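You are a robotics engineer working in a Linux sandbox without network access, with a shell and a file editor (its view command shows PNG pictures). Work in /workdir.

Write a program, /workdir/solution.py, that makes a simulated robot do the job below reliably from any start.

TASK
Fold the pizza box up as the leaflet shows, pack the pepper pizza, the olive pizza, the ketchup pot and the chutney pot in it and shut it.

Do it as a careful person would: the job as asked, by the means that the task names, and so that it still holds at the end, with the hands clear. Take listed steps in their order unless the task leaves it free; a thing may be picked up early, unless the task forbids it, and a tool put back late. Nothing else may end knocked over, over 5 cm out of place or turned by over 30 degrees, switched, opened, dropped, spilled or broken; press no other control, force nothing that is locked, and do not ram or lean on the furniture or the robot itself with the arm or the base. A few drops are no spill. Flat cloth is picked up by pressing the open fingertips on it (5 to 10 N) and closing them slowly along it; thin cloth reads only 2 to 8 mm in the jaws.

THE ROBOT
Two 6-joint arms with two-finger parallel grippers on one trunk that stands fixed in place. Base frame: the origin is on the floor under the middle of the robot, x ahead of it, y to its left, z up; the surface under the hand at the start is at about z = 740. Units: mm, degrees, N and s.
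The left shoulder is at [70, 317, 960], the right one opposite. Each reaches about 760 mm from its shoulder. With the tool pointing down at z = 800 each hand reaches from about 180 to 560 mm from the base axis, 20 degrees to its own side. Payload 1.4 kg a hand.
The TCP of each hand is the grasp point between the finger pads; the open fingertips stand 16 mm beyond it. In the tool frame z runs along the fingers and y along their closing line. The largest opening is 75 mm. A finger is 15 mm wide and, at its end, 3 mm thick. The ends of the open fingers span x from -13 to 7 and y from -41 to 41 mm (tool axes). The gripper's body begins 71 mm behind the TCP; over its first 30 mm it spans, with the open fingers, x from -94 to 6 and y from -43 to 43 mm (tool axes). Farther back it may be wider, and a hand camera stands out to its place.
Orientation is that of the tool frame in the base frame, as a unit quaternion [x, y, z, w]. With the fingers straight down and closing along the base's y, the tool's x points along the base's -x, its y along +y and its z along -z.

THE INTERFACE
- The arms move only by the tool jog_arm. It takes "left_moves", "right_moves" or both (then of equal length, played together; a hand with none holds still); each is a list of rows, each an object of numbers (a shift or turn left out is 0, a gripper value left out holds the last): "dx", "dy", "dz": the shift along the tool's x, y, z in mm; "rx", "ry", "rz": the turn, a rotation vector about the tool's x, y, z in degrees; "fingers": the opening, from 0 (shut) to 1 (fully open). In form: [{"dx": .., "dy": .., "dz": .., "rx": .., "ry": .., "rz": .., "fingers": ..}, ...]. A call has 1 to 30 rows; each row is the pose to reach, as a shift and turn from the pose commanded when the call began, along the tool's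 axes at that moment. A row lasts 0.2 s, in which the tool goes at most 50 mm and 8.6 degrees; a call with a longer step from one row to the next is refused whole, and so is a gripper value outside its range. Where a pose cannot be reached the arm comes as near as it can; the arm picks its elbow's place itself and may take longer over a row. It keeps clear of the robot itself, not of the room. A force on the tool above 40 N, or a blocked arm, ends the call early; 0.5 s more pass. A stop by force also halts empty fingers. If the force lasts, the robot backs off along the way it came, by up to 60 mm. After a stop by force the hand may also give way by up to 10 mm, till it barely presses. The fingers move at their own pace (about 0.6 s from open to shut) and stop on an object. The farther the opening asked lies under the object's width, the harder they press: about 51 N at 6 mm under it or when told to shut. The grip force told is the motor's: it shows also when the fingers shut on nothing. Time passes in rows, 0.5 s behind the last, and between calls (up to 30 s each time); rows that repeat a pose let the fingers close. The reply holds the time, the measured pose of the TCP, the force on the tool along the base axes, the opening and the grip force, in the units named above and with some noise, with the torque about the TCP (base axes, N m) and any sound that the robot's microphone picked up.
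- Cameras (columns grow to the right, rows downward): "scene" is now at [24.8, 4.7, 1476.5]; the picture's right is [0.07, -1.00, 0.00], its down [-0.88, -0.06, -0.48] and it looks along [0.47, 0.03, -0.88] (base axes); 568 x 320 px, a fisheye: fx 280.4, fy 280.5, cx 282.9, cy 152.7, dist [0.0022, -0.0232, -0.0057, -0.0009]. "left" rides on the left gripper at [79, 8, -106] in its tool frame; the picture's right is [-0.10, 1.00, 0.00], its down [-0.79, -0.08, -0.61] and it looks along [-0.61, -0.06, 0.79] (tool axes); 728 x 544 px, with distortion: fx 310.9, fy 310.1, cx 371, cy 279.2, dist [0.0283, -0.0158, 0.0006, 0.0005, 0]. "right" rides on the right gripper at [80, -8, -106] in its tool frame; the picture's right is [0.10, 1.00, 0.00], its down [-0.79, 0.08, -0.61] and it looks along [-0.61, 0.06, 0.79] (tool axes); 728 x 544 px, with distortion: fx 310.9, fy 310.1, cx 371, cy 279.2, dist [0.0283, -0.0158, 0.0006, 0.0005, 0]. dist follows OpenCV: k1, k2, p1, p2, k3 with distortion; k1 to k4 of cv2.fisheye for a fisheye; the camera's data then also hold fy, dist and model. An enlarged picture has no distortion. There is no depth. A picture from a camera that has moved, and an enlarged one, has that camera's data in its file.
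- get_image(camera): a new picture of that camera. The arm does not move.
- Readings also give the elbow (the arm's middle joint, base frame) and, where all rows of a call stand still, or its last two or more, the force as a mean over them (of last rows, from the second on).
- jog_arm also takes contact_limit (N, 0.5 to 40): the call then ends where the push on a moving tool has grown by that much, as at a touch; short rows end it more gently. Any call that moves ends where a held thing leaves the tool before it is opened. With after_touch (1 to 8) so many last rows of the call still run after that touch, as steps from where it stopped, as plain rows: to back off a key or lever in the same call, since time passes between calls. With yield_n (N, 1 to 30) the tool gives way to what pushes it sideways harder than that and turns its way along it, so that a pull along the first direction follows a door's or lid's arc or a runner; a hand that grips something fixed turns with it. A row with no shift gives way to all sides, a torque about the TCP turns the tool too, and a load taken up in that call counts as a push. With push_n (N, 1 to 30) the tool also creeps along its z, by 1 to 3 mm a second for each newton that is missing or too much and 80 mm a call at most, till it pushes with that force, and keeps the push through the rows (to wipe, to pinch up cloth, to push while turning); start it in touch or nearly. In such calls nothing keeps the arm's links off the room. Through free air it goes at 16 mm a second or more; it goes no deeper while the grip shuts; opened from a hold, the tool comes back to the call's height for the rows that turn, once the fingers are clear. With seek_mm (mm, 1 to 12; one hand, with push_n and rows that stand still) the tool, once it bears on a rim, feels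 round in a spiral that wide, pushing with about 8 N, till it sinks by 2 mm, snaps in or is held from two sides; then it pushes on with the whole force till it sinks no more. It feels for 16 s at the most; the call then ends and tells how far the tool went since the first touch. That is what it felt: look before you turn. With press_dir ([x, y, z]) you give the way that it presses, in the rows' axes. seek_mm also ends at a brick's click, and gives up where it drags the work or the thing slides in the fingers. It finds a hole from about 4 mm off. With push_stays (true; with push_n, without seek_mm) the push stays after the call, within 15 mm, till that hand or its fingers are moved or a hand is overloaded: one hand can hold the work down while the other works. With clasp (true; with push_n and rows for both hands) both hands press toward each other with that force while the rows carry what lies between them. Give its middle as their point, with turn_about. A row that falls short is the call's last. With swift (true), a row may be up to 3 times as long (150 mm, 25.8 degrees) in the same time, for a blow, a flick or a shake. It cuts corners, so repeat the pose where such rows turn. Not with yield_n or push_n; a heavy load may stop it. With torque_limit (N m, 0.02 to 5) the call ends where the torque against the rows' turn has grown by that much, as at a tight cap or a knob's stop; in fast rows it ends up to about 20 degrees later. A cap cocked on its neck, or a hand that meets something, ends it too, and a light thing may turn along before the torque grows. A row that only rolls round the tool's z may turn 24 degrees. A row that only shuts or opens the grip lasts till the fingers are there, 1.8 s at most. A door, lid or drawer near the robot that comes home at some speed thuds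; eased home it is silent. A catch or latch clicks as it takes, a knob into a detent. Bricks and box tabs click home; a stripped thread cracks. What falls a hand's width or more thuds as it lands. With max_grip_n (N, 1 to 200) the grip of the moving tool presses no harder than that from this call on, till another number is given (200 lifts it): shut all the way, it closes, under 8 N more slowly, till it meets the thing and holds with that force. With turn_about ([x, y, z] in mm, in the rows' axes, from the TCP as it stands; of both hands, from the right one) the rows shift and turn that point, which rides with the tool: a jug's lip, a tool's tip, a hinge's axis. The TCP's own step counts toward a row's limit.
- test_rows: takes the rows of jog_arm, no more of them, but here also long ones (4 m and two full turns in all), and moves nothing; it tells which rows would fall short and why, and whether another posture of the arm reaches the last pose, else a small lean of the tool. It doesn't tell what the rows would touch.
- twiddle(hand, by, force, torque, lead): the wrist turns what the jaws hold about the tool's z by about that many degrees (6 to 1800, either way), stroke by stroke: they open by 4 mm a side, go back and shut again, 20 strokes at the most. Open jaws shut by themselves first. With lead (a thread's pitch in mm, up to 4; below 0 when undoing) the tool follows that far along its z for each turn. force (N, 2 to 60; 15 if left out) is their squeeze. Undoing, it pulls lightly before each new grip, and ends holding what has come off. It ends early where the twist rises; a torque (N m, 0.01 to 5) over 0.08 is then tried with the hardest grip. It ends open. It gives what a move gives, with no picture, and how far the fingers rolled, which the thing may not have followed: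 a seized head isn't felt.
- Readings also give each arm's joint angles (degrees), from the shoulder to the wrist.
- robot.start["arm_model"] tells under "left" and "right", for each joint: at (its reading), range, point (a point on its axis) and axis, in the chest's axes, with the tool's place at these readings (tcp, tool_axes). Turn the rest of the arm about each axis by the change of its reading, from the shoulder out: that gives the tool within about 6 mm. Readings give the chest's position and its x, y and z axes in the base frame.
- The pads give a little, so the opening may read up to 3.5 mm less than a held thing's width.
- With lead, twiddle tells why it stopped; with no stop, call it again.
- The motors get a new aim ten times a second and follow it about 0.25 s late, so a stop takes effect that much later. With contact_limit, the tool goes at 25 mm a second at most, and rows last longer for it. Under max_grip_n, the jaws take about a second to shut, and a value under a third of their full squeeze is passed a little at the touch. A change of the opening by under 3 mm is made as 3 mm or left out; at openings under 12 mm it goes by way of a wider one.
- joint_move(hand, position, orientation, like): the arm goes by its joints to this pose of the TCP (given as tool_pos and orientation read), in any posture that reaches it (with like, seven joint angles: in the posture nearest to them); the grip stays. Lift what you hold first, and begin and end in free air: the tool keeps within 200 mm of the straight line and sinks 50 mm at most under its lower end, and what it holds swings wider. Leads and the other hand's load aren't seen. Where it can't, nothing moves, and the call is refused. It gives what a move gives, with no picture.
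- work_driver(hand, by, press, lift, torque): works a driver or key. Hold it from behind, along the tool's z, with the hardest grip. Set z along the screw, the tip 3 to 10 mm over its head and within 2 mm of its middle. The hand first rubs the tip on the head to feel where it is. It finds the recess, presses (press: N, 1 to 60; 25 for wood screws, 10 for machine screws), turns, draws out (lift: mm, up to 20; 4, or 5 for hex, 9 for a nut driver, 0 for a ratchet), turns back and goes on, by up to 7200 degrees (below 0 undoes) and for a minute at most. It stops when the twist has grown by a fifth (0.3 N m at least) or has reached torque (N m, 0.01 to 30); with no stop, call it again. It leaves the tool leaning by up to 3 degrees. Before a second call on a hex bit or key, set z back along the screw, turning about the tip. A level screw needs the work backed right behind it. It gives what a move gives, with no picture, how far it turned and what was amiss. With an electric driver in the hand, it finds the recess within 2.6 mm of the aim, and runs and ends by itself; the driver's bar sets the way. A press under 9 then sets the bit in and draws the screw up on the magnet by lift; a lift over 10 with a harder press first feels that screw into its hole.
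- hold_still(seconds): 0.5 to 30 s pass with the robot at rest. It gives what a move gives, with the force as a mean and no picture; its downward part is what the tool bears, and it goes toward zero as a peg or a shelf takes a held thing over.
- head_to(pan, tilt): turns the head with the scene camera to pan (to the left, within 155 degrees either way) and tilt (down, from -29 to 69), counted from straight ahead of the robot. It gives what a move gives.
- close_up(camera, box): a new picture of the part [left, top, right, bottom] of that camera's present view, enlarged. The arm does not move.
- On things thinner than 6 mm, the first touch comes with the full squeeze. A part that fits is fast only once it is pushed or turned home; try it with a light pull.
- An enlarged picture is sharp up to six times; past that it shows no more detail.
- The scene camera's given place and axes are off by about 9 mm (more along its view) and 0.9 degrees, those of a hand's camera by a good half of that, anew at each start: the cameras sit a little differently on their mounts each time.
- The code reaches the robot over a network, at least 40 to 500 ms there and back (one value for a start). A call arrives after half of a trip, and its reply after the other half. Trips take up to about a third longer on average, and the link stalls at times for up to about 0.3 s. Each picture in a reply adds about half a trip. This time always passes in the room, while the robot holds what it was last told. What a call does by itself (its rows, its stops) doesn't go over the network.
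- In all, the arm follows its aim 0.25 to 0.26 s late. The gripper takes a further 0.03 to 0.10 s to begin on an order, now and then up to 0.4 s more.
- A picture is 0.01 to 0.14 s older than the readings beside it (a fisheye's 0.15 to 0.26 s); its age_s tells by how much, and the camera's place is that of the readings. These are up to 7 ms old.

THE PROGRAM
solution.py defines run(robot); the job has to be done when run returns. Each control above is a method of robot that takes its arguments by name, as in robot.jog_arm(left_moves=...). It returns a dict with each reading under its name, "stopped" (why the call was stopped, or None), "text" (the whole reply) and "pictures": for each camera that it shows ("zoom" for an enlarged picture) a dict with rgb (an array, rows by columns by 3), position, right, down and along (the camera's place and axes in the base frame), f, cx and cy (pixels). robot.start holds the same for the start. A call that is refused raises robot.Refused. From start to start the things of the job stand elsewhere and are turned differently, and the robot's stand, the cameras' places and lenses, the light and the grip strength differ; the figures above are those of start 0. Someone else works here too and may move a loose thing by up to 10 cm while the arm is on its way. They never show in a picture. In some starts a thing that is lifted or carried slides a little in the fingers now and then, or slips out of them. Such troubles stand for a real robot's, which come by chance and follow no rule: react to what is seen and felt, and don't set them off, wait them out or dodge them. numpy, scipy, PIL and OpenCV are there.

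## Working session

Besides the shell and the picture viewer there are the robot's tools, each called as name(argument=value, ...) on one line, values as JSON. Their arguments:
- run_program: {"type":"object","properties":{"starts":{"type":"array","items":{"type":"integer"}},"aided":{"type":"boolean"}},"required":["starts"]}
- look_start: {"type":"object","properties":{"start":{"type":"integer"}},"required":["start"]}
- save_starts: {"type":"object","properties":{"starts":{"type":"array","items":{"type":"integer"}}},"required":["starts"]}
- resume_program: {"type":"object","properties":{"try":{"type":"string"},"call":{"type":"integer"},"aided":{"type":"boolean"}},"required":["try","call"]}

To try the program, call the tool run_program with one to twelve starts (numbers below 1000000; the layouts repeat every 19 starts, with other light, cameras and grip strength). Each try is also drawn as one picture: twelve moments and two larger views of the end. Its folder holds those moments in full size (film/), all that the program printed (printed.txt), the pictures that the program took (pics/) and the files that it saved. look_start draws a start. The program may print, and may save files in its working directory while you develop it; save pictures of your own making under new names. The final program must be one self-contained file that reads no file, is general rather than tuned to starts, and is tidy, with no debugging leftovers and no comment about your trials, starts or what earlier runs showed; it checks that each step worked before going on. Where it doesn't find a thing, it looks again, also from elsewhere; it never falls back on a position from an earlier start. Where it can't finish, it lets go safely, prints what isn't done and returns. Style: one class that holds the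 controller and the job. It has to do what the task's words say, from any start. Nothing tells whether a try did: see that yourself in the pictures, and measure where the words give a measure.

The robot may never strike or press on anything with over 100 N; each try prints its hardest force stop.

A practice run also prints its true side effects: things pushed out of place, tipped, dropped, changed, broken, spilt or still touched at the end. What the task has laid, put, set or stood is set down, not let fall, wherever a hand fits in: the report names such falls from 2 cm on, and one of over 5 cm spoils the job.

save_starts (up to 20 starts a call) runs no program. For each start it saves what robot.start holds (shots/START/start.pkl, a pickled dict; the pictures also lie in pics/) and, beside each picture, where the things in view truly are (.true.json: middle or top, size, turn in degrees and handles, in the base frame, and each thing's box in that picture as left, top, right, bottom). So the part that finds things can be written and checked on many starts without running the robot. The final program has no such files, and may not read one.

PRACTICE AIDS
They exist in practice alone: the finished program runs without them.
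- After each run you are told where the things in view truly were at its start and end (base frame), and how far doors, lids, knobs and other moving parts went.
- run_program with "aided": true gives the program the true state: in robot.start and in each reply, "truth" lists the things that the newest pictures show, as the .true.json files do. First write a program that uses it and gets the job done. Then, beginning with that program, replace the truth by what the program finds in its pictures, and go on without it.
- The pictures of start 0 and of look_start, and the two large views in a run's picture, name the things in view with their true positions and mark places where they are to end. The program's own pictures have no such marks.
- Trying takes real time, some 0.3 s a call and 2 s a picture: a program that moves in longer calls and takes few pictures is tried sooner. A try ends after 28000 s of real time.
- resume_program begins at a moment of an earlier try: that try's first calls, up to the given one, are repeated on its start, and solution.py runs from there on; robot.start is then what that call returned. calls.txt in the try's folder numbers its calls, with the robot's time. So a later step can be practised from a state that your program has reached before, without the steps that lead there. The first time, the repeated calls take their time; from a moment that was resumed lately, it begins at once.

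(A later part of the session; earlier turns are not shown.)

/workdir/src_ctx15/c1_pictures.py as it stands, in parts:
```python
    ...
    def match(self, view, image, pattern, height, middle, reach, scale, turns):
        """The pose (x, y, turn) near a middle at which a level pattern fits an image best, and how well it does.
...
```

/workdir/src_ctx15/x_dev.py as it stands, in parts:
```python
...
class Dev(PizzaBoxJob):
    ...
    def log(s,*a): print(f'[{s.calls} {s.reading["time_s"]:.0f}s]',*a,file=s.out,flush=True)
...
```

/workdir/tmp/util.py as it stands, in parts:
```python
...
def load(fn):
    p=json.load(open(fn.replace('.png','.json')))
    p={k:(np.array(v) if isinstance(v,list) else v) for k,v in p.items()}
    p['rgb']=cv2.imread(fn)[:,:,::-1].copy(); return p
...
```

```bash
cd /workdir; cat src/x_dev.py dev/base1.py dev/a1.py; cat tmp/g; ls runs/082_start48 | head -80; tail -60 runs/082_start48/log.txt | cut -c1-260
```

```text
import pickle, time, base64, zlib
np.set_printoptions(precision=1, suppress=True, linewidth=220)
SHORT={'lid flap':'flap','left lid wing':'left wing','right lid wing':'right wing'}
KNOWN={'mean force','time_s','tool_pos','orientation','contact_force','wrist_torque','grip_width','gripper_force','joint angles','elbow','chest position','chest axes','head pan, tilt','stopped','text','pictures','truth','arm_model'}
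def ab(n): return ''.join(w[0] for w in n.split()).upper()
class Dev(PizzaBoxJob):
    SNAP=True
    def __init__(s, robot):
        s.T={}; s.calls=0; s.out=open('log.txt','w'); s.rec=[]; s.truth(robot.start); super().__init__(robot)
    def truth(s,r):
        for t in r.get('truth',[]) or []: s.T[t['name']]=t
        s.seen=[t['name'] for t in r.get('truth',[]) or []]; s.when=getattr(s,'when',{}); s.when.update({SHORT.get(n[10:],n[10:]):s.calls for n in s.seen}); s.fresh=[n for n,c in s.when.items() if 0<=s.calls-c<3]
    def call(s,control,**kw):
        r=super().call(control,**kw); s.calls+=1; s.truth(r)
        if r.get('stopped'): s.log('STOPPED',r['stopped'][:70],[(r[h+'_contact_force'],s.in_box(s.fingertip(h))) for h in HANDS if h in r['stopped']] if s.box is not None else '')
        for k in r:
            if 'joints allow' not in k and k not in KNOWN and k.replace('left_','').replace('right_','') not in KNOWN and control not in('get_image','close_up'): s.log('KEY',control,k,str(r[k])[:150])
        return r
    def log(s,*a): print(f'[{s.calls} {s.reading["time_s"]:.0f}s]',*a,file=s.out,flush=True)
    def tang(s): return {SHORT.get(n[10:],n[10:]):t['now'] for n,t in s.T.items() if 'now' in t and n.startswith('pizza box')}
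    def tbox(s): b=s.T.get('pizza box'); return vec(*b['centre'][:2],b['yaw']) if b else s.box
    def state(s): return ' '.join(f"{''.join(w[0] for w in n.split()).upper()}={a:.0f}" for n,a in s.tang().items() if abs(a-s.__dict__.setdefault('shown',{}).get(n,0))>1.5 and not s.shown.__setitem__(n,a))+f" box{s.tbox()}"+(f" tilt{s.T['pizza box']['tilt']}" if s.T.get('pizza box',{}).get('tilt') else '')
    def st(s,tag,h,finger=0):
        fr=s.box_frame()[1]; s.log(tag,h[0],'tip',s.in_box(s.fingertip(h,finger)),'F',s.force(h)@fr,'lag',(s.aimed_joints(h)-s.joints(h))[3:],'w',s.reading[h+'_grip_width'],'g',s.reading[h+'_gripper_force'],s.state())
    def snap(s,P=(0,0,20),n=62):
        if not s.SNAP: return
        u=np.clip(s.project(s.placed(s.overview),s.in_room([P]))[0][0],[n,n],[568-n,320-n]); s.call('close_up',camera='scene',box=[int(x) for x in(u[0]-n,u[1]-n,u[0]+n,u[1]+n)]); s.log('snap')
    def keep(s):
        s.rec.append((s.calls,s.tbox(),s.tang(),{h:s.joints(h) for h in HANDS},dict(s.opening))); pickle.dump(s.rec,open('rec.pkl','wb'))
    def save(s,tag):
        d={k:v for k,v in s.__dict__.items() if k not in('robot','out','rim','borders','reading','rec','picture','checkpoint','get_ready')}; d['reading']={k:v for k,v in s.reading.items() if k not in('pictures','text','truth','arm_model')}
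        pickle.dump(d,open(f'state_{tag}.pkl','wb')); s.log('SAVED',tag,'call',s.calls)
    def restore(s,blob):
        d=pickle.loads(zlib.decompress(base64.b64decode(blob))); s.__dict__.update(d); s.adrift={h:True for h in HANDS}
    def route(s,h,goal,opening):
        t=time.process_time()
        try: return super().route(h,goal,opening)
        finally:
            if time.process_time()-t>1.5: s.log('route cpu',h,round(time.process_time()-t,1),s.clearance(h,np.array([s.aimed_joints(h),goal]),opening),s.aimed_joints(h),goal)
    def trace(s,h,l,e): pass
    def final(s): s.shown={}; return s.state()
    def settle(s,h,goal,*a):
        super().settle(h,goal,*a); e=s.pose(h)[0]-s.chain(h,goal[:6])[0]
        if np.linalg.norm(e)>3: s.log('UNSETTLED',h,e@s.box_frame()[1],'q',s.joints(h),'lack',goal[:6]-s.joints(h),'trim',s.trim[h],'F',s.force(h))
    def show(s,*a): s.st(*a)
class E(Dev):
    """aided runs log the truth beside what the program sees (USE=2), or let it stand in (USE=0); views are recorded"""
    USE=2; zero=None; last='ready'
    def fake(s): return type(s.robot).__name__=='Fake'
    def aided(s): return 'pizza box' in s.T
    def note(s,tag,*a):
        def f(x):
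            if isinstance(x,dict): return x['hand'][0]+str({k:(np.round(v,1).tolist() if k=='spot' else v) for k,v in x.items() if k in('flip','lean','x','most','askew','back','spot','side')})
            return np.round(x,2) if x is not None else ''
        s.log(tag,s.undone[0],*map(f,a),'box',s.box,'cpu',round(time.process_time()))
    def checkpoint(s,what):
        what=s.undone[0]; s.log('LOOKED',what,s.final(),'SEEN',' '.join(f"{ab(n)}{a:.0f}" for n,a in s.angles.items() if abs(a)>3)); s.save(str(s.calls)+'_'+what.replace(' ','_'))
    def let_go(s):
        import sys; s.log('TROUBLE',repr(sys.exc_info()[1])); super().let_go()
    def mapped(s,n):
        t=s.T[n]; p=s.absolute(s.relative(vec(*t['centre'][:2],t['yaw']),s.zero[0]),s.zero[1]); return p
    def calibrate(s):
        fits,tips=super().calibrate()
        if s.aided(): s.zero=(s.tbox(),s.box.copy())
        s.log('calibrated',s.box-s.tbox(),{c:(len(f),tips.get(c) is not None,round(abs(s.misfits(f,tips.get(c),s.offsets[c],s.mounts[c],s.box))[12:].max(),1)) for c,f in fits.items()})
    def view_of(s,camera,raw):
        v=super().view_of(camera,raw); v['call']=s.calls; return v
    def record(s,kind,view,**k):
        if s.fake(): return
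        s.recs=getattr(s,'recs',0)+1
        st={a:getattr(s,a) for a in('box','angles','doubts','things','obstacles','table','palette','opening','offsets','mounts','locked')}
        png=cv2.imencode('.png',view['rgb'])[1]
        pickle.dump(dict(kind=kind,undone=s.undone[0],view={a:b for a,b in view.items() if a!='rgb'},png=png,state=st,q={h:s.joints(h) for h in HANDS},fresh=s.fresh,
            tbox=s.mapped('pizza box') if s.aided() else s.box,tang=s.tang(),tthings={n:s.mapped(n) for n in list(PLACES)+['serving tray'] if n in s.T},**k),open(f'rec_{s.calls:04d}_{s.recs:03d}.pkl','wb'))
    def peek(s,h): pass
    def fit_box(s,view,doubts,doubt=11.):
        if s.fake(): return np.r_[s.box[:3],0],dict(s.angles),90
        if view.get('recorded') is None: s.record('box',view,doubt=doubt); view['recorded']=s.recs
        q,B,sc=super().fit_box(view,doubts,doubt)
        if not s.aided(): s.log('fit',view['recorded'],view['camera'],doubt,q-np.r_[s.box,0],{ab(n):round(B[n]) for n in B if doubts[n]>3},round(sc)); return q,B,sc
        p=s.mapped('pizza box'); p[2]=s.box[2]+(p[2]-s.box[2]+180)%360-180
        A={**s.angles,**{n:a for n,a in s.tang().items() if n in s.fresh}}
        bad={ab(n):(round(A[n]),round(B[n])) for n in A if n in s.fresh and doubts[n]>3 and abs(A[n]-B[n])>9}
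        miss=bad or (abs(q[:3]-p)>[10,10,4]).any(); s.log('MISS' if miss else 'fit',view['recorded'],view['camera'],doubt,q-np.r_[p,0],{ab(n):round(B[n]-A[n]) for n in A if doubts[n]>3},bad,round(sc))
        return (np.r_[p,0],A,90) if s.USE==0 else (q,B,sc)
    def find_thing(s,view,n,*a):
        p,sc=super().find_thing(view,n,*a)
        if view.get('recorded') is None: s.record('thing',view,name=n,args=a); view['recorded']=s.recs
        if sc>.2: s.log('thing',view['recorded'],view['camera'],n,round(float(sc),2),(p-s.mapped(n))[:2] if n in s.T else p)
        return p,sc
    def find_tray(s,view,*a):
        p,sc=super().find_tray(view,*a); s.log('tray seen',view['camera'],round(float(sc),2),(p-s.mapped('serving tray'))[:2] if 'serving tray' in s.T and s.zero else p); return p,sc
    def sight(s,h,n): return s.things[n] if s.fake() else super().sight(h,n)
    def look_at_things(s):
        if not(s.fake() and len(s.things)>1): super().look_at_things()
def run(robot):
    s=E(robot)
    if BLOB: s.restore(BLOB); s.get_ready=lambda:None
    s.do_job()
    s.log('END',s.undone[:1],s.final())
#!/bin/bash
# g RUN_startN from to [egrep pattern] : compact log between call numbers
awk -v a=$2 -v b=$3 '{n=substr($1,2)+0; if(n>=a&&n<=b) print}' /workdir/runs/$1/log.txt | grep -v -e '   B' -e '^\[[0-9 s]*\] KEY jog_arm stopped' -e 'stops so far' -e '] snap' -e '] SAVED' -e '   outer' | grep -E "${4:-.}" | sed -E 's/^\[([0-9]+) [0-9]+s\]/\1/; s/ tip / /; s/np.float64//g; s/array//g; s/; the commanded pose is now the measured one//; s/, approached as far as the arm can//; s/ lag \[[^]]*\]//; s/\[ +/[/g; s/ +/ /g; s/\. / /g; s/\.\]/]/g; s/ cpu [0-9]+//; s/stopped in row//; s/ \(1 is at the shoulder\)//' | cut -c1-${5:-170}
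calls.txt
film
film.png
log.txt
pics
printed.txt
rec_0036_001.pkl
rec_0036_002.pkl
rec_0037_003.pkl
rec_0039_004.pkl
rec_0052_005.pkl
rec_0067_006.pkl
rec_0072_007.pkl
rec_0078_008.pkl
rec_0095_009.pkl
rec_0099_010.pkl
rec_0102_011.pkl
rec_0118_012.pkl
rec_0121_013.pkl
rec_0134_014.pkl
rec_0139_015.pkl
rec_0150_016.pkl
rec_0154_017.pkl
rec_0161_018.pkl
rec_0179_019.pkl
rec_0184_020.pkl
rec_0187_021.pkl
rec_0200_022.pkl
rec_0203_023.pkl
rec_0212_024.pkl
rec_0230_025.pkl
rec_0233_026.pkl
rec_0245_027.pkl
rec_0249_028.pkl
rec_0257_029.pkl
rec_0277_030.pkl
rec_0280_031.pkl
rec_0292_032.pkl
rec_0295_033.pkl
rec_0305_034.pkl
rec_0319_035.pkl
rec_0322_036.pkl
rec_0331_037.pkl
rec_0355_038.pkl
rec_0396_039.pkl
rec_0398_040.pkl
rec_0407_041.pkl
rec_0426_042.pkl
rec_0429_043.pkl
rec_0442_044.pkl
rec_0445_045.pkl
rec_0452_046.pkl
rec_0466_047.pkl
rec_0469_048.pkl
rec_0481_049.pkl
rec_0484_050.pkl
rec_0497_051.pkl
rec_0511_052.pkl
rec_0514_053.pkl
rec_0526_054.pkl
rec_0540_055.pkl
rec_0555_056.pkl
rec_0572_057.pkl
rec_0576_058.pkl
rec_0578_059.pkl
rec_0589_060.pkl
rec_0606_061.pkl
rec_0623_062.pkl
rec_0640_063.pkl
rec_0660_064.pkl
rec_0664_065.pkl
rec_0667_066.pkl
rec_0680_067.pkl
rec_0682_068.pkl
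rec_0696_069.pkl
rec_0711_070.pkl
rec_0728_071.pkl
rec_0745_072.pkl
rec_0764_073.pkl
rec_0784_074.pkl
[878 1882s] LOOKED pack the chutney pot FW=90 WT=83 LS=89 IW=97 LFE=90 RS=90 RFE=90 LBE=85 F=59 LW=98 RW=96 RBE=77 box[ 443. -145.  170.] SEEN FW90 WT84 IW96 F61 RS90 RFE90 RBE74 RW96 LS90 LFE90 LBE83 LW100
[878 1882s] SAVED 878_pack_the_chutney_pot call 878
[878 1882s] plan raise the back wall 0.43 r{'x': 0, 'lean': -12, 'flip': 1, 'back': 44} l{'spot': [0.0, -93.2, 20.0], 'lean': -24, 'flip': -1} box [ 444.3 -140.6  170.5] cpu 197
[881 1893s] fit 94 left 11.0 [0.5 1.8 1.1 0.5] {} {} 79
[890 1906s] wall held l tip [ -0.7 -92.2  20.5] F [ 9.2 -6.2  2.3] lag [ 0.2 -0.1  0.1] w 8.7 g 54.7  box[ 443. -145.  170.]
[893 1910s] MISS 95 right 11.0 [ 9.6 15.9 -0.7 -0.6] {} {} 56
[893 1910s] MISS 95 right 35 [17.2 16.7  1.2 -3.2] {} {} 55
[908 1929s] table r tip [  2.5 343.6   2.1] F [ 3.2 20.3 18.9] lag [-1.3 -0.7  0.2] w 0.0 g 38.3 F=62 box[ 444. -143.  170.]
[909 1932s] corner r tip [  2.6 339.3   2.7] F [ 8.6 25.2 18.1] lag [ 2.8 -4.7  2.4] w 0.0 g 38.1  box[ 447. -143.  170.] tilt1
[910 1934s] arc 3 r tip [ -2.4 339.    5.5] F [ 2.  17.7  0.3] lag [ 5.8 -5.2  2.4] w 0.0 g 37.6 WT=85 box[ 448. -140.  170.]
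[911 1936s] arc 12 r tip [ -5.6 333.9  37.9] F [-1.2 14.1 -2.2] lag [ 5.8 -4.2  2.5] w 0.0 g 37.3 L=8 box[ 449. -137.  170.]
[912 1939s] arc 40 r tip [  0.9 270.  135.4] F [-5.6  6.4 -2.4] lag [-0.4  1.6  1. ] w 0.0 g 38.5 WT=83 L=33 F=60 box[ 447. -145.  170.]
[913 1943s] arc 68 r tip [  3.8 194.8 182. ] F [-6.2  5.6 -0.5] lag [-1.   2.3  1.1] w 0.0 g 37.9 L=63 box[ 446. -145.  170.]
[915 1951s] down r tip [ -3.8 282.9 124.4] F [ 5.2 -5.6  0.8] lag [-0.7  3.4 -0.4] w 0.0 g 38.0 L=40 box[ 447. -145.  170.]
[916 1954s] off r tip [ -2.4 326.3  53.8] F [ 0.5 -2.1  2.7] lag [-1.   3.6 -0.6] w 0.0 g 38.3 L=28 box[ 447. -145.  170.]
[917 1957s] under r tip [  0.7 300.4  19.9] F [ 1.1 -0.5  3.1] lag [-0.9  2.7  0.4] w 0.0 g 38.1  box[ 447. -145.  170.]
[918 1957s] snap
[919 1960s] 40 r tip [  0.7 265.1  92.6] F [-5.6  4.1 -3.3] lag [0.5 2.2 0.5] w 0.0 g 38.3 L=39 box[ 447. -145.  170.]
[920 1963s] 60 r tip [  2.5 214.5 129.9] F [-6.4  5.5 -1. ] lag [-0.9  1.8  0.8] w 0.0 g 38.1 L=55 box[ 447. -145.  170.]
[921 1965s] 75 r tip [  7.4 172.  110.6] F [-4.3  4.6 -1.5] lag [-1.1  2.2  1. ] w 0.0 g 38.1 BW=14 L=71 box[ 447. -145.  170.]
[922 1968s] low r tip [  3.  155.8  30.4] F [1.1 8.1 4.9] lag [0.1 1.1 0.8] w 0.0 g 37.2 L=90 RBE=80 box[ 448. -143.  170.]
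[927 1974s] crease r tip [  1.  155.4   2. ] F [ 0.6 21.2  8.1] lag [-1.1  0.2  0.5] w 0.0 g 38.0 BW=2 L=66 RBE=78 box[ 450. -139.  170.]
[928 1974s] snap
[929 1977s] pushed r tip [  1.3 153.6   3.4] F [-1.2 20.3  1.3] lag [ 1.2 -4.8  1.1] w 0.0 g 38.0  box[ 451. -138.  170.] tilt1
[930 1980s] wall 16 r tip [  1.4 152.1  15.9] F [-3.4 18.5 -5.7] lag [ 1.  -6.8  1.9] w 0.0 g 37.9 BW=17 L=53 box[ 451. -138.  170.] tilt1
[931 1982s] wall 35 r tip [ -0.2 151.3  21.2] F [  0.7  16.8 -10.8] lag [ 1.1 -7.2  2.8] w 0.0 g 38.0 BW=22 L=51 RBE=79 box[ 452. -139.  170.] tilt1
[932 1984s] wall 54 r tip [ -1.  141.4  34. ] F [-2.4 17.   3.7] lag [ 0.3 -5.8  2.2] w 0.0 g 37.7 BW=42 L=46 RBE=85 box[ 452. -139.  170.] tilt1
[933 1986s] wall 90 r tip [  2.5 110.9  51.4] F [ 2.  23.3 12.5] lag [-1.8 -2.3  1.8] w 0.0 g 38.0 BW=91 LBE=102 L=37 RBE=102 box[ 449. -147.  170.]
[936 2004s] off r tip [  0.7 196.1  47.1] F [ 2.4 -2.1  1. ] lag [-1.   2.5 -1.7] w 0.0 g 38.0 BW=50 LBE=86 L=44 RBE=86 box[ 448. -147.  170.]
[940 2014s] fit 96 scene 11.0 [-0.4  1.   0.3  0. ] {'BW': -2, 'L': 2} {} 84
[940 2014s] LOOKED raise the back wall FW=90 WT=82 LS=89 IW=97 LFE=90 RS=89 RFE=90 BW=50 LBE=86 L=44 F=60 LW=98 RW=96 RBE=86 box[ 448. -147.  170.] SEEN FW90 WT84 IW96 BW48 L46 F62 RS90 RFE90 RBE74 RW96 LS90 LFE90 LBE83 LW100
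[940 2014s] SAVED 940_raise_the_back_wall call 940
[940 2014s] place shut the lid inf 2.95 [ 369.9 -122.   193.2] box [ 449.9 -142.   170.7] cpu 207
[940 2014s] slide shut the lid 0.13 8 l{'spot': [101.6, 0.0, 30.9], 'side': 'right'} box [ 449.9 -142.   170.7] cpu 208
[943 2030s] fit 97 left 11.0 [-0.5  1.5  1.1 -0.9] {} {} 74
[959 2054s] slid l tip [102.    2.5  31.8] F [ 0.5 -8.8  6.5] lag [ 0.  -0.  -0.7] w 2.3 g 29.3 BW=48 box[ 373. -126. -167.]
[963 2063s] fit 98 scene 11.0 [-0.6 -0.1 -0.  -0. ] {} {} 83
[963 2063s] plan shut the lid 1.24 l{'x': 0, 'lean': 10, 'flip': -1, 'back': -36} r{'spot': [0.0, 107.0, 0.0], 'lean': 0, 'flip': 1} box [ 374.6 -122.6  193.4] cpu 209
[967 2075s] fit 99 left 11.0 [ 1.1 -0.4  0.7  2. ] {'BW': 2, 'L': -1} {} 76
[974 2083s] UNSETTLED left [ 0.7 -2.5 -3.9] q [  61.7   52.7   40.7   50.3   91.5 -101.5] lack [-0.   0.1 -0.7 -0.3 -0.  -0. ] trim [-0.1 -0.4  1.1 -0.1 -0.3 -0.5] F [ 5.2 -9.6  2.9]
[975 2085s] behind l tip [  1.4 145.  193.1] F [-2.1 12.5  1.3] lag [-0.7  0.2 -0. ] w 73.5 g 0.4 BW=42 L=50 F=64 box[ 373. -126. -167.]
[975 2085s]    outer l tip [  1.7  84.5 151.4] F [-2.1 12.5  1.3] lag [-0.7  0.2 -0. ] w 73.5 g 0.4  box[ 373. -126. -167.]
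[976 2088s] 120 l tip [  3.1  30.2 181.3] F [-1.9  8.2 -0.5] lag [-0.4 -0.3 -0.3] w 73.5 g 0.2 L=58 F=60 box[ 373. -126. -167.]
[976 2088s]    outer l tip [  3.6 -30.3 139.5] F [-1.9  8.2 -0.5] lag [-0.4 -0.3 -0.3] w 73.5 g 0.2  box[ 373. -126. -167.]
[977 2091s] 145 l tip [  0.2 -13.9 169. ] F [0.5 6.7 5.6] lag [7.6 1.4 0.4] w 74.0 g 3.4  box[ 365.  -86. -169.]
[977 2091s]    outer l tip [ -2.3 -68.6 119.3] F [0.5 6.7 5.6] lag [7.6 1.4 0.4] w 74.0 g 3.4  box[ 365.  -86. -169.]
[978 2094s] 160 l tip [ -4.2  -4.7 133.2] F [ 2.2  0.8 15.8] lag [10.7  1.4  2.1] w 74.4 g 5.3 BW=71 F=73 box[ 365.  -86. -169.]
[978 2094s]    outer l tip [ -7.8 -77.7 119.3] F [ 2.2  0.8 15.8] lag [10.7  1.4  2.1] w 74.4 g 5.3  box[ 365.  -86. -169.]
[979 2094s] snap
[980 2094s] MISS 100 left 11.0 [  8.5 -30.6   3.4  -0.1] {'L': -1, 'F': -13} {'F': (71, 57)} 14
[980 2094s] MISS 100 left 35 [12.9  0.6  2.7 -1. ] {'L': 17, 'F': 8} {'L': (57, 74)} 55
[980 2094s] TROUBLE Trouble('the box is not as it was')
[986 2109s] MISS 101 scene 11.0 [  6.1 -36.    1.1  -0.1] {'L': 36, 'F': -19} {'L': (48, 85), 'F': (60, 41)} 59
[986 2109s] MISS 101 scene 30 [  6.  -35.1   1.1  -0.1] {'L': 36, 'F': -19} {'L': (48, 85), 'F': (60, 41)} 60
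[986 2109s] MISS 101 scene 11.0 [  5.5 -34.5   0.8  -0.1] {'L': 37, 'F': -19} {'L': (48, 85), 'F': (60, 41)} 60
[987 2109s] MISS 102 scene 100 [  1.7 -16.    1.5  -0. ] {'BW': -17, 'L': -16, 'F': 0, 'RBE': 0, 'RW': -4, 'LBE': -3, 'LW': 1} {'L': (48, 32)} 58
[987 2109s] MISS 102 scene 11.0 [-0.7 -5.9  0.4 -0. ] {'BW': -17, 'L': 67, 'F': -19, 'RBE': 0, 'RW': -8, 'LBE': 1, 'LW': 0} {'L': (48, 115), 'F': (60, 41)} 69
[987 2109s] LOOKED shut the lid FW=90 WT=82 LS=90 IW=97 LFE=90 RS=90 RFE=90 BW=61 LBE=86 L=48 F=60 LW=97 RW=95 RBE=85 box[ 366.  -86. -169.] SEEN FW90 WT84 IW96 BW71 L115 F41 RS90 RFE90 RBE74 RW87 LS90 LFE90 LBE84 LW100
[987 2109s] SAVED 987_shut_the_lid call 987
[987 2109s] END [] FW=90 WT=82 LS=90 IW=97 LFE=90 RS=90 RFE=90 BW=61 LBE=86 L=48 F=60 LW=97 RW=95 RBE=85 box[ 366.  -86. -169.]
```

```bash
cd /workdir; ls runs/082_start48/pics | tail -12; cat tmp/v.py; for n in 40 41 42 44 45 50 52 53 55; do echo == $n; grep -E "plan shut the lid|\] (behind|120|145|160) |shut the lid" runs/082_start$n/log.txt | grep -v -e SAVED -e LOOKED -e '\] place' -e '\] slide' | sed -E 's/ +/ /g; s/^\[([0-9]+) [0-9]+s\]/\1/' | cut -c1-170 | head -6; done
```

```text
941_zoom.json
941_zoom.png
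942_zoom.json
942_zoom.png
945_left.json
945_left.png
957_right.json
957_right.png
983_zoom.json
983_zoom.png
993_zoom.json
993_zoom.png
from util import *
import sys,os
d=sorted(glob.glob('/workdir/runs/*'),key=os.path.getmtime)[-1] if sys.argv[1]=='-' else glob.glob(f'/workdir/runs/{int(sys.argv[1]):03d}_*')[0]
pat=sys.argv[2].split(','); cols=int(sys.argv[3]); w=int(sys.argv[4])
f=[x for x in sorted(glob.glob(d+'/pics/*.png')) if any(p in os.path.basename(x) for p in pat) and '000_' not in os.path.basename(x)]
if len(sys.argv)>5: f=eval('f['+sys.argv[5]+']')
print(d,len(f)); sheet(f,cols,w=w)
== 40
1075 plan shut the lid 6.17 l{'x': 25, 'lean': 30, 'flip': -1, 'back': -36} r{'spot': [0.0, 107.0, 0.0], 'lean': 0, 'flip': 1} box [ 373.4 -142.8 178.8] cpu 184
1082 behind l tip [ 24. 193.3 198.9] F [0.2 2.2 2.9] lag [ 0. -0.2 -0.1] w 74.6 g 0.4 BW=38 L=37 F=59 box[ 368. -137. 180.]
1083 120 l tip [ 22.7 35.6 188.9] F [-2.6 8.6 -1.5] lag [ 0.1 -1.4 -0.3] w 74.6 g 0.5 RBE=88 L=53 F=46 box[ 367. -136. -180.]
1084 145 l tip [ 23.7 -32. 142. ] F [-1.6 5.8 -2.9] lag [-0. -1. -0.3] w 74.6 g 0.3 L=58 box[ 367. -136. -180.]
1085 160 l tip [ 21.6 -36.3 115.3] F [ 1.2 -5.6 3.2] lag [ 4. 0.1 -0.4] w 74.9 g 2.7 L=66 F=42 box[ 367. -136. -180.]
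== 41
941 plan shut the lid 1.03 l{'x': 0, 'lean': -10, 'flip': 1, 'back': -18} r{'spot': [0.0, 107.0, 0.0], 'lean': 0, 'flip': 1} box [412.5 119.5 171.8] cpu 146
947 behind l tip [ 0.7 171.2 193.4] F [-7.9 5.3 1.7] lag [-0.3 -0.1 -0.3] w 74.6 g 0.0 box[401. 122. 173.]
948 120 l tip [ -1.6 37.3 185.2] F [-8.8 1.6 1.5] lag [ 0.3 -0.2 -0.6] w 74.6 g 0.5 BW=70 L=48 box[401. 122. 173.]
949 145 l tip [ -0.4 -29.2 144.5] F [-0. 1.3 3.5] lag [ 0.2 -0.1 -0.6] w 74.6 g 0.3 L=56 box[401. 122. 173.]
950 160 l tip [ 1.2 -43.9 108.7] F [ 1.4 -0.2 3.1] lag [0.5 2. 0.9] w 74.6 g 0.2 L=67 box[401. 122. 173.]
== 42
866 plan shut the lid 1.33 l{'x': 0, 'lean': -10, 'flip': 1, 'back': -36} r{'spot': [0.0, 107.0, 0.0], 'lean': 0, 'flip': 1} box [347.4 -29.9 176.6] cpu 132
872 behind l tip [ 0.6 181.8 192.5] F [-0.7 0.2 3.6] lag [-0.6 -0.2 0. ] w 74.7 g 0.1 box[352. -32. 177.]
873 120 l tip [ -1.6 35.8 184.8] F [-6.4 5.2 0. ] lag [ 0.3 0.4 -0.9] w 74.7 g 0.2 BW=70 L=50 box[352. -32. 177.]
874 145 l tip [ -0. -30.7 141.2] F [-3.4 2.8 0.1] lag [ 0.4 0.1 -1. ] w 74.7 g 0.1 L=58 box[352. -32. 177.]
875 160 l tip [ -3.8 -41.8 107. ] F [ 5. -5.4 -0.2] lag [2.5 2. 0.5] w 74.7 g 0.2 L=69 box[352. -32. 177.]
== 44
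997 plan shut the lid 1.89 l{'x': 0, 'lean': -30, 'flip': 1, 'back': -36} r{'spot': [0.0, 107.0, 0.0], 'lean': 0, 'flip': 1} box [376.2 -98.5 165.4] cpu 220
1004 behind l tip [ 2.1 183.4 194.9] F [0.8 0.3 1.9] lag [ 0.1 -0. -0.4] w 73.6 g 0.1 box[ 378. -102. 165.]
1005 120 l tip [ -2.1 33.5 183.6] F [-6.6 5.2 -1. ] lag [ 0.9 -0.7 -1.4] w 73.6 g 0.4 BW=73 L=48 F=49 box[ 378. -102. 165.]
1006 145 l tip [ -0. -32.2 142.5] F [-1.2 0.6 1.6] lag [-0.1 -0.8 -1.6] w 73.6 g 0.1 L=55 box[ 378. -102. 165.]
1007 160 l tip [ -4. -40.5 110. ] F [ 6. -3. -0.1] lag [ 3.1 1.4 -1.4] w 73.6 g 0.3 L=67 box[ 378. -102. 165.]
== 45
1156 plan shut the lid 2.41 l{'x': 25, 'lean': -30, 'flip': 1, 'back': -36} r{'spot': [0.0, 107.0, 0.0], 'lean': 0, 'flip': 1} box [ 388.7 -101.5 183.5] cpu 190
1167 behind l tip [ 26.9 189.9 189.7] F [-5.1 12. 2.1] lag [-0.9 0.3 -0. ] w 74.6 g 0.3 BW=41 L=37 F=61 box[ 393. -98. -176.]
1168 120 l tip [ 26.8 31.2 184.8] F [-3.7 7.8 -0.4] lag [-1.1 -0.2 -0.6] w 74.6 g 0.5 RBE=88 L=48 F=50 box[ 393. -98. -176.]
1169 145 l tip [ 28.5 -34. 138.9] F [-3. 6. -0.9] lag [-0.7 -0.2 -0.8] w 74.6 g 0.4 L=57 box[ 393. -98. -176.]
1170 160 l tip [ 25.7 -42.4 109.7] F [ 2.9 -5.5 -0.4] lag [ 2.1 1.5 -0.2] w 74.6 g 0.3 L=68 box[ 393. -98. -176.]
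== 50
1026 plan shut the lid 1.15 l{'x': 0, 'lean': -20, 'flip': 1, 'back': -18} r{'spot': [0.0, 107.0, 0.0], 'lean': 0, 'flip': 1} box [389.9 46.3 183.6] cpu 158
1037 behind l tip [ 4.6 171.9 189.9] F [-7. 7.7 2. ] lag [-1.6 -0. 0.1] w 72.5 g 0.1 box[ 394. 44. -176.]
1038 120 l tip [ 1.2 33.8 185.6] F [-5.7 5.4 1.1] lag [-1.4 -0.6 -1.5] w 72.5 g 0.4 L=48 box[ 394. 44. -176.]
1039 145 l tip [ 3.3 -34. 141.7] F [-4.3 3.9 0.1] lag [-1.4 -0.6 -1.4] w 72.5 g 0.6 L=58 box[ 394. 44. -176.]
1040 160 l tip [ 1.2 -46.5 107.7] F [ 4.1 -3.3 0.6] lag [ 0.7 1.5 -0.6] w 72.5 g 0.1 L=69 box[ 394. 44. -176.]
== 52
904 plan shut the lid 1.37 l{'x': 0, 'lean': -10, 'flip': 1, 'back': -36} r{'spot': [0.0, 107.0, 0.0], 'lean': 0, 'flip': 1} box [364.2 -57.8 171.3] cpu 159
916 behind l tip [ 4.3 184.3 189.3] F [-9.6 9.3 1. ] lag [-1.9 0.1 -0.1] w 72.7 g 0.1 box[364. -64. 171.]
917 120 l tip [ 1.1 35.4 187.5] F [-7.3 5. 1. ] lag [-1. 0.2 -1.1] w 72.7 g 0.0 BW=73 L=47 box[364. -64. 171.]
918 145 l tip [ 2.1 -30.6 145.7] F [2.2 0.2 1.1] lag [-0.7 0.3 -1.1] w 72.7 g 0.3 L=55 box[364. -64. 171.]
919 160 l tip [ -1.9 -41.9 111.4] F [ 5.9 -4.5 -0.2] lag [1.6 2.1 0.3] w 72.7 g 0.6 L=66 box[364. -64. 171.]
== 53
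931 plan shut the lid 1.08 l{'x': 0, 'lean': -20, 'flip': 1, 'back': -18} r{'spot': [0.0, 107.0, 0.0], 'lean': 0, 'flip': 1} box [422.3 52.7 172. ] cpu 153
938 behind l tip [ 2.1 179.4 191.5] F [-8.9 6.9 1.7] lag [-0.6 -0.1 -0.2] w 74.6 g 0.0 box[413. 51. 172.]
939 120 l tip [ -0.3 36.4 185.1] F [-4.1 2.6 -0.6] lag [ 0.8 -0.3 -0.3] w 74.6 g 0.0 BW=71 L=48 box[413. 51. 172.]
940 145 l tip [ 1.7 -30.1 143. ] F [-3.7 1.3 1.8] lag [ 0.9 -0.3 -0.6] w 74.6 g 0.4 L=58 box[413. 51. 172.]
941 160 l tip [ -1.4 -44.1 108.2] F [ 7.3 -3.8 -0.2] lag [ 2. 1.5 -0.1] w 74.6 g 0.1 L=68 box[413. 51. 172.]
== 55
1074 plan shut the lid 0.99 l{'x': 0, 'lean': -10, 'flip': 1, 'back': -18} r{'spot': [0.0, 107.0, 0.0], 'lean': 10, 'flip': 1} box [324.8 96.2 180.3] cpu 175
1083 behind l tip [ 2.9 186.9 191.8] F [-3.1 4.6 1.9] lag [-0.6 -0.1 -0.2] w 75.0 g 0.0 box[ 324. 96. -180.]
1084 120 l tip [ 0.2 34.9 186.6] F [-4.6 4.2 0.8] lag [-0.4 -0.9 -1.5] w 75.0 g 0.1 BW=72 L=47 box[ 324. 96. -180.]
1085 145 l tip [ 2.1 -30.1 143.3] F [0.9 1.9 2.7] lag [-0.2 -0.8 -1.8] w 75.0 g 0.2 L=56 box[ 324. 96. -180.]
1086 160 l tip [ 1. -43.8 106. ] F [ 5.2 -2.8 -1.1] lag [ 1.2 1.4 -0. ] w 75.0 g 0.1 L=68 box[ 324. 96. -180.]
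```

```bash
cd /workdir; ls runs/082_start48/pics | sed -n '1,400p' | grep png | tail -8; ls runs/082_start48/rec_09[6-9]*; cat > tmp/recv.py <<'E'
import sys,pickle,cv2,numpy as np,glob
ims=[]
for a in sys.argv[2:]:
    f=glob.glob('/workdir/runs/'+a)[0]
    im=cv2.imread(f) if f.endswith('png') else cv2.imdecode(pickle.load(open(f,'rb'))['png'],1)[...,::-1]
    h=int(sys.argv[1]); ims.append(cv2.resize(im,(int(im.shape[1]*h/im.shape[0]),h),interpolation=cv2.INTER_AREA))
cv2.imwrite('/workdir/tmp/t.png',np.hstack(ims))
E
python tmp/recv.py 480 '082_start48/rec_0967*' '082_start48/rec_0980*' '082_start48/pics/983_zoom.png'; grep -n "def tool_axes" -A12 src/*.py
```

```text
923_left.png
940_zoom.png
941_zoom.png
942_zoom.png
945_left.png
957_right.png
983_zoom.png
993_zoom.png
runs/082_start48/rec_0963_098.pkl
runs/082_start48/rec_0967_099.pkl
runs/082_start48/rec_0980_100.pkl
runs/082_start48/rec_0986_101.pkl
runs/082_start48/rec_0987_102.pkl
src/d_plan.py:5:    def tool_axes(push, back=0.0, lean=0.0, flip=1):
src/d_plan.py-6-        """Fingers down and closing along the way of the push; leaning back from that way, and sideways."""
src/d_plan.py-7-        upright = np.stack([np.cross(flip * push, -Z), flip * push, -Z], 1)
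src/d_plan.py-8-        return turn(back * np.cross(push, Z)) @ upright @ about(1, lean)
src/d_plan.py-9-
src/d_plan.py-10-    @staticmethod
src/d_plan.py-11-    def option(axes, places, opening, finger=0, cost=0.0, **more):
src/d_plan.py-12-        """One way to do a step: the places that a fingertip passes in the box frame, with the tool's axes."""
src/d_plan.py-13-        places = np.array(places, float)
src/d_plan.py-14-        axes = np.broadcast_to(axes, (len(places), 3, 3))
src/d_plan.py-15-        return dict(axes=axes, tcp=places - axes @ vec(0, finger * opening / 2, TIP), opening=opening,
src/d_plan.py-16-                    finger=finger, cost=cost, **more)
src/d_plan.py-17-
```

View /workdir/tmp/t.png

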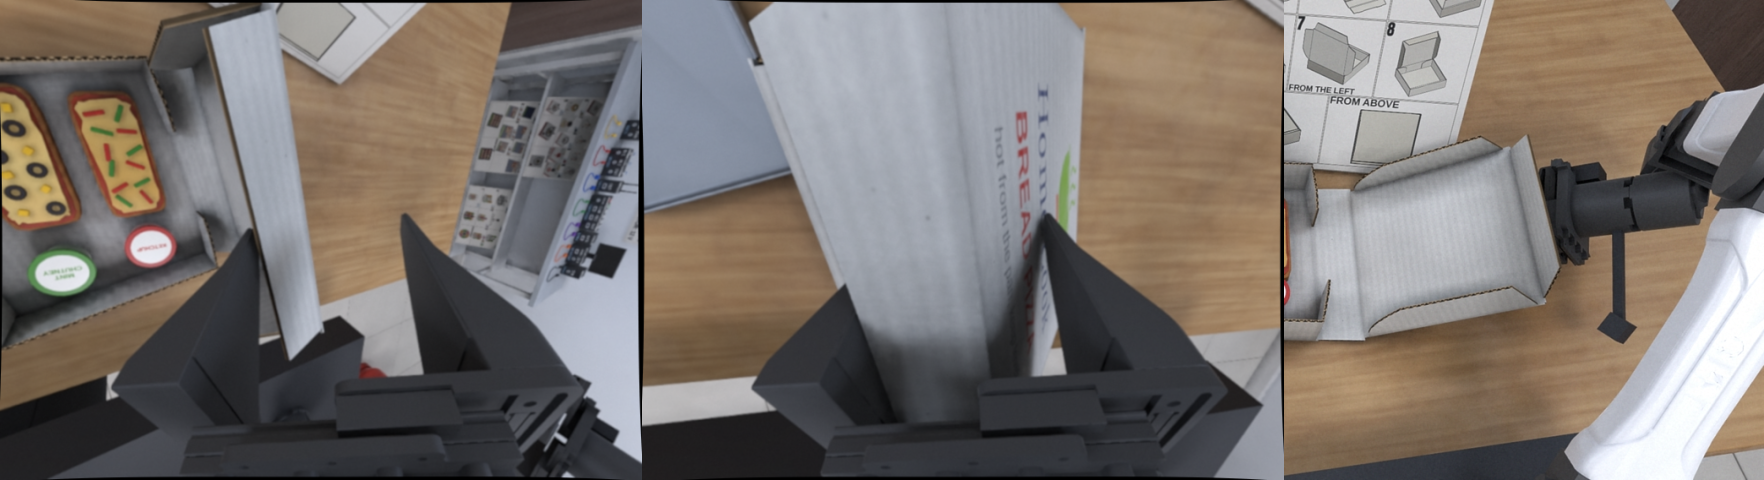

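```bash
cd /workdir; cat src/c4_box.py; python - <<'E'
import re,glob,collections
import numpy as np
S=collections.defaultdict(list)
for f in glob.glob('runs/08[12]_start*/log.txt')+glob.glob('runs/079_start*/log.txt'):
    for l in open(f):
        m=re.match(r'\[\d+ \d+s\] (fit|MISS) \d+ (\w+) ([\d.]+) .* (\d+)$',l.strip())
        if m: S[(m[1],'scene' if m[2]=='scene' else 'hand')].append(int(m[4]))
for k,v in S.items(): print(k,len(v),np.percentile(v,[0,1,5,25,50,75,95,100]))
E
```

```text
    # ---------------------------------------------------------------- seeing how far the box is folded

    def box_maps(self, view):
        """What speaks for card at each pixel of a view; and its blue, its paleness and which pixels count."""
        pale, _, bright = self.colours(view)
        dark = cv2.morphologyEx(np.uint8(bright < -1.1), cv2.MORPH_OPEN, np.ones((7, 7)))
        seen = ~self.hidden(view) & (cv2.dilate(dark, np.ones((9, 9))) == 0)
        floor = self.table_room(self.on_table(view, self.pixels(view), 0)) < 8
        card = np.float32((np.clip(pale, 0.15, 0.75) - 0.45) / 0.6 * (seen & ~floor))
        blue = cv2.GaussianBlur(np.log(view['rgb'][..., 2] + np.float32(20)), (0, 0), 1.0)
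        return cv2.resize(card, None, fx=0.5, fy=0.5, interpolation=cv2.INTER_AREA), np.float32(np.dstack([blue, np.clip(pale / 0.3 - 0.8, 0, 1), seen]))

    def placed_panels(self, view, states):
        """The panels' axes and shifts in the room, and the camera's place in their frames, for some states of the box:
        four numbers of its pose, two of a tilt that stands for the error of a hand's camera, and the creases' angles."""
        origin, frame = self.box_frame(states[:, :4])
        pivot, tilt = view['position'] + 140 * view['axes'][:, 2], turn(states[:, 4:6] @ np.eye(2, 3))
        origin, frame = pivot + apply(tilt, origin - pivot), tilt @ frame
        axes, shifts = (np.stack(part, 1) for part in zip(*self.panel_frames(dict(zip(self.angles, states[:, 6:].T))).values()))
        axes, shifts = frame[:, None] @ axes, origin[:, None] + apply(frame[:, None], shifts)
        return axes, shifts, ((view['position'] - shifts)[..., None, :] @ axes)[..., 0, :]

    def edge_evidence(self, view, image, borders, states, width):
        """For each state of the box and each point of its borders: the point on the face that the camera sees, its pixel,
        the way across the edge there, how much it counts, how sure an edge lies within about a width, and how far off."""
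        panel, places, outward, crease = borders
        axes, shifts, eyes = self.placed_panels(view, states)
        faces = places + CARD / 2 * Z * np.sign(eyes[:, panel, 2:] - CARD / 2)
        points, inner, ahead = (shifts[:, panel] + apply(axes[:, panel], faces + step) for step in (0, -outward, np.cross(Z, outward)))
        pixels, depth = self.project(view, points)
        along = self.project(view, ahead)[0] - pixels
        across = unit(along)[..., ::-1] * [1, -1]
        facing = ((pixels - self.project(view, inner)[0]) * across).sum(-1) * depth / view['f'][0]
        across *= np.sign(facing)[..., None]
        folded = np.where(crease > 0, 0.5 * np.clip((abs(states[:, 5 + crease]) - 8) / 20, 0, 1), 1)
        weight = folded * np.minimum(np.linalg.norm(along, axis=-1), 1.6) * np.clip(6 * abs(facing), 0.3, 1) * (depth > 40)
        for number, outline in enumerate(self.outlines):
            local, eye = (points - shifts[:, number, None]) @ axes[:, number] - CARD / 2 * Z, eyes[:, number, None]
            crossing = local[..., :2] + (eye - local)[..., :2] * local[..., 2:] / (local[..., 2:] - eye[..., 2:] + 1e-6)
            weight *= ~((local[..., 2] * np.sign(eye[..., 2]) < -2) & ((crossing > outline.min(0)) & (crossing < outline.max(0))).all(-1))

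        offsets = np.linspace(-1, 1, 17) * max(2.2 * width, 8)
        line = np.float32(np.clip(pixels[..., None, :] + offsets[:, None] * across[..., None, :], -9, 9999)).reshape(len(states), -1, 2)
        blue, pale, seen = np.moveaxis(cv2.remap(image, line, None, cv2.INTER_LINEAR).reshape(*weight.shape, -1, 3), -1, 0)
        step = np.log1p(np.maximum(abs(blue[..., :-2] - blue[..., 2:]) - 0.012, 0) / 0.03) / 2.5
        polarity = np.where((blue[..., :-2] < blue[..., 2:]) & (crease == 0)[:, None], 0.3, 1)
        support = step ** 2 * polarity * pale[..., :-2] * seen[..., :-2] * seen[..., 2:] * np.exp(-(offsets[1:-1] / width) ** 2 / 2)
        total = support.sum(-1) + 1e-6
        return points, across, weight * seen[..., 8], total / (total + 0.25), support @ offsets[1:-1] / total

    def card_agreement(self, view, card, states):
        """How well the box's outline in each state covers what looks like card."""
        axes, shifts, eyes = self.placed_panels(view, states)
        covered = np.zeros((len(states),) + card.shape, np.uint8)
        for number, outline in enumerate(self.outlines):
            face = shifts[:, number] + CARD * axes[:, number, :, 2] * (eyes[:, number, 2:] > CARD / 2)
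            pixels = self.project(view, face[:, None] + outline @ axes[:, number, :, :2].transpose(0, 2, 1))[0]
            for mask, polygon in zip(covered, np.int32(np.clip(4 * pixels - 2, -3e4, 3e4))):
                cv2.fillPoly(mask, [polygon], 1, shift=3)
        return np.array([cv2.sumElems(cv2.bitwise_and(card, card, mask=mask))[0] for mask in covered])

    def fit_box(self, view, doubts, doubt=11.0):
        """The pose and the angles of the box that agree best with a view. The doubts tell by how much the angles
        of the creases may be off, twice that at most; the doubt tells how far the box may have moved."""
        card, image = self.box_maps(view)
        near = view['camera'] in HANDS
        expected = np.r_[self.box[:3], 0, 0, 0, list(self.angles.values())]
        spread = np.r_[doubt, doubt, min(doubt / 2.5, 20), (3, 1.2, 1.2) if near else (0.5, 0.1, 0.1), [max(doubts[name], 0.1) for name in self.angles]]
        free = np.flatnonzero(spread > 0.4)
        lowest = np.maximum(expected[6:] - 2 * spread[6:], [-60 if name.endswith('ear') else -3 for name in self.angles])
        highest = np.minimum(expected[6:] + 2 * spread[6:], 135)
        states = self.random.normal(size=(48 + int(doubt ** 2 / 4), len(spread))) * np.r_[[0.5] * 3, [0] * 3, np.where(spread[6:] > 3, 1.1, 0)]
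        states = expected + spread * states
        states[:, 6:] = np.clip(states[:, 6:], lowest, highest)
        states = np.vstack([expected, states[np.argsort(-self.card_agreement(view, card, states))[:47]]])
        borders = [column[::2] for column in self.borders]
        borders = [column[self.edge_evidence(view, image, borders, states[:24], 2)[2].any(0)] for column in borders]

        for width, keep in ((12, 48), (9, 48), (6, 48), (4, 14), (3, 14), (2.5, 5), (2, 5), (2, 1)):
            points, across, weight, sure, offset = self.edge_evidence(view, image, borders, states, width)
            scores = (weight * (sure - 0.2)).sum(1) - np.log1p(((states - expected) / spread) ** 2).sum(1)
            if keep < len(states):
                scores += self.card_agreement(view, card, states) / 25
            if keep == 1:
                break
            best = np.argsort(-scores)[:keep]
            states, across, weight, offset = states[best], across[best], (weight * sure)[best] / (2 + width) ** 2, offset[best]
            probes = states[:, None] + np.vstack([0 * spread, 0.1 * np.eye(len(spread))[free]])
            axes, shifts, _ = self.placed_panels(view, probes.reshape(-1, len(spread)))
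            pixels = self.project(view, shifts[:, borders[0]] + apply(axes[:, borders[0]], borders[1]))[0].reshape(keep, len(free) + 1, -1, 2)
            slopes = ((pixels[:, 1:] - pixels[:, :1]) * across[:, None]).sum(-1) / 0.1
            stiffness = 1 / (spread ** 2 + (states - expected) ** 2)[:, free]
            normal = slopes * weight[:, None] @ slopes.transpose(0, 2, 1) + np.eye(len(free)) * (stiffness + 0.003)[:, None]
            pull = apply(slopes, weight * offset) + stiffness * (expected - states)[:, free]
            states[:, free] += np.linalg.solve(normal, pull[..., None])[..., 0]
            states[:, 6:] = np.clip(states[:, 6:], lowest, highest)
        best = scores.argmax()
        return states[best, :4], dict(zip(self.angles, states[best, 6:])), (weight * sure)[best].sum() / (weight[best].sum() + 1) * 100
('fit', 'scene') 763 [44. 73. 78. 82. 85. 87. 91. 92.]
('fit', 'hand') 1513 [44. 58. 66. 75. 80. 85. 90. 92.]
('MISS', 'hand') 134 [14.   22.66 33.3  54.   73.5  82.75 86.   88.  ]
('MISS', 'scene') 101 [ 6.  7. 13. 53. 73. 84. 88. 90.]
```

```bash
cd /workdir; grep -n -E "STOPPED|TROUBLE" runs/082_start38/log.txt | cut -c1-230 | head -14; cat runs/082_start38/printed.txt | head; for n in 40 41 42 44 45 50 52 53 55; do echo == $n; tail -5 runs/082_start$n/log.txt | grep -E "fit|MISS|END" | cut -c1-190; done
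```

```text
26:[64 162s] STOPPED stopped in row 3 (left hand): the arm was blocked; the commanded pose  [([10.9, -1.2, -3.3], array([-139.1,  -52.2,   58.7]))]
30:[64 162s] TROUBLE Trouble('the arm was stopped: stopped in row 3 (left hand): the arm was blocked; the commanded pose is now the measured one')
57:[86 214s] STOPPED stopped in row 4 (left hand): the arm was blocked (forearm on somethin [([10.4, -1.3, -2.8], array([-139.3,  -51. ,   29.8]))]
61:[86 214s] TROUBLE Trouble('the arm was stopped: stopped in row 4 (left hand): the arm was blocked (forearm on something outside); the commanded pose is now the measured one')
131:[138 342s] STOPPED stopped in row 4 (left hand): the arm was blocked; the commanded pose  [([-1.2, -0.5, 0.3], array([-143.8,   -1.5,   26.5]))]
135:[138 342s] TROUBLE Trouble('the arm was stopped: stopped in row 4 (left hand): the arm was blocked; the commanded pose is now the measured one')
500:[407 953s] STOPPED stopped in row 1 (left hand): the held thing left the tool; the comman [([-0.4, 1.5, 3.1], array([  3. , -84.5,  19.2]))]
1312:[990 2176s] STOPPED stopped in row 1 (left hand): the force on the tool passed its limit a [([1.0, 1.3, 4.7], array([-158.5, -619.1,    9.4]))]
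1315:[990 2176s] TROUBLE Trouble('the arm was stopped: stopped in row 1 (left hand): the force on the tool passed its limit at 40 N (the readings are from after the stop); the commanded pose is now the measured one')
1453:[1089 2339s] STOPPED stopped in row 1 (left hand): the force on the tool passed its limit a [([-8.5, -8.2, 1.4], array([-169.9, -619.3,    9.5]))]
1456:[1089 2339s] TROUBLE Trouble('the arm was stopped: stopped in row 1 (left hand): the force on the tool passed its limit at 40 N (the readings are from after the stop); the commanded pose is now the measured one')
fold the left side: the arm was stopped: stopped in row 3 (left hand): the arm was blocked; the commanded pose is now the measured one
fold the left side: the arm was stopped: stopped in row 4 (left hand): the arm was blocked (forearm on something outside); the commanded pose is now the measured one
fold the left side: the arm was stopped: stopped in row 4 (left hand): the arm was blocked; the commanded pose is now the measured one
put the tray back: the arm was stopped: stopped in row 1 (left hand): the force on the tool passed its limit at 40 N (the readings are from after the stop); the commanded pose is now the measured one
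put the tray back: the arm was stopped: stopped in row 1 (left hand): the force on the tool passed its limit at 40 N (the readings are from after the stop); the commanded pose is now the measured one
Not done: put the tray back; raise the back wall; shut the lid; press the lid home
== 40
[1114 2233s] fit 121 scene 11.0 [-2.5 -0.9  0.7  0.1] {'BW': 1, 'L': -1, 'F': 5} {} 89
[1114 2233s] END [] RFE=90 RS=90 FW=90 WT=80 IW=99 RBE=90 BW=88 LFE=90 LS=90 RW=97 L=94 F=85 LBE=90 LW=97 box[ 368. -136.  179.]
== 41
[976 1887s] MISS 107 scene 11.0 [-3.4 -0.   0.4  0. ] {'BW': 0, 'L': 0, 'F': -18} {'F': (86, 68)} 85
[976 1887s] END [] RS=89 FW=90 BW=88 WT=81 LS=89 RFE=90 IW=98 RBE=90 LFE=90 LBE=90 LW=98 L=93 RW=98 F=86 box[402. 122. 172.]
== 42
[903 1866s] fit 103 scene 11.0 [-0.5 -0.4  0.   0. ] {'BW': -2, 'L': 2, 'F': -6} {} 88
[903 1866s] END [] FW=90 WT=82 LS=90 RS=90 RFE=90 IW=98 LFE=90 BW=88 LBE=90 L=94 LW=99 RBE=89 F=86 RW=95 box[354. -32. 176.]
== 44
[1031 2095s] MISS 114 scene 11.0 [ 2.1 -1.8 -0.6  0.1] {'BW': -1, 'L': 0, 'F': 14} {'F': (87, 101)} 89
[1031 2095s] END [] RFE=90 IW=97 WT=82 FW=90 RS=90 LFE=90 LS=90 RBE=90 BW=89 RW=97 L=93 F=87 LW=98 LBE=90 box[380. -99. 166.]
== 45
[1194 2713s] fit 122 scene 11.0 [ 1.2 -2.1 -0.3 -0.1] {'BW': 4, 'L': -3, 'F': 2} {} 84
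[1194 2713s] END [] RS=90 RBE=90 RFE=90 BW=88 RW=98 FW=89 WT=89 IW=90 L=94 F=85 LW=97 LBE=90 LS=90 LFE=90 box[ 394. -101. -176.]
== 50
[1070 2092s] MISS 115 scene 11.0 [-0.6  0.  -0.3 -0. ] {'BW': -1, 'L': -1, 'F': -24} {'F': (86, 61)} 89
[1070 2092s] END [] RFE=90 LBE=90 BW=88 LS=91 LW=98 L=94 IW=97 RS=90 WT=82 FW=90 RBE=90 LFE=90 RW=98 F=86 box[ 394.   42. -177.]
== 52
[943 1791s] MISS 107 scene 11.0 [-1.3 -1.8 -0.2 -0.2] {'BW': -1, 'L': -1, 'F': -22} {'F': (86, 65)} 88
[943 1791s] END [] IW=98 RFE=90 WT=82 FW=90 RS=90 LFE=90 RBE=89 BW=88 LS=90 RW=96 F=86 L=93 LBE=90 LW=96 box[365. -65. 171.]
== 53
[968 2195s] MISS 110 scene 11.0 [-5.  -5.1  0.8 -0.1] {'BW': 8, 'L': -9, 'F': -25} {'L': (93, 84), 'F': (87, 61)} 84
[968 2195s] END [] RS=89 FW=90 RFE=90 WT=81 IW=98 BW=88 LS=89 LFE=90 LBE=90 L=93 LW=98 RBE=89 RW=97 F=87 box[414.  49. 171.]
== 55
[1109 2022s] fit 114 scene 11.0 [-2.1 -3.7 -0.1 -0.1] {'BW': 2, 'L': -3, 'F': -2} {} 86
[1109 2022s] END [] RS=89 RFE=90 RBE=90 FW=90 BW=88 WT=82 IW=97 RW=97 LS=90 L=92 LW=98 F=87 LFE=90 LBE=90 box[ 325.   99. -179.]
```

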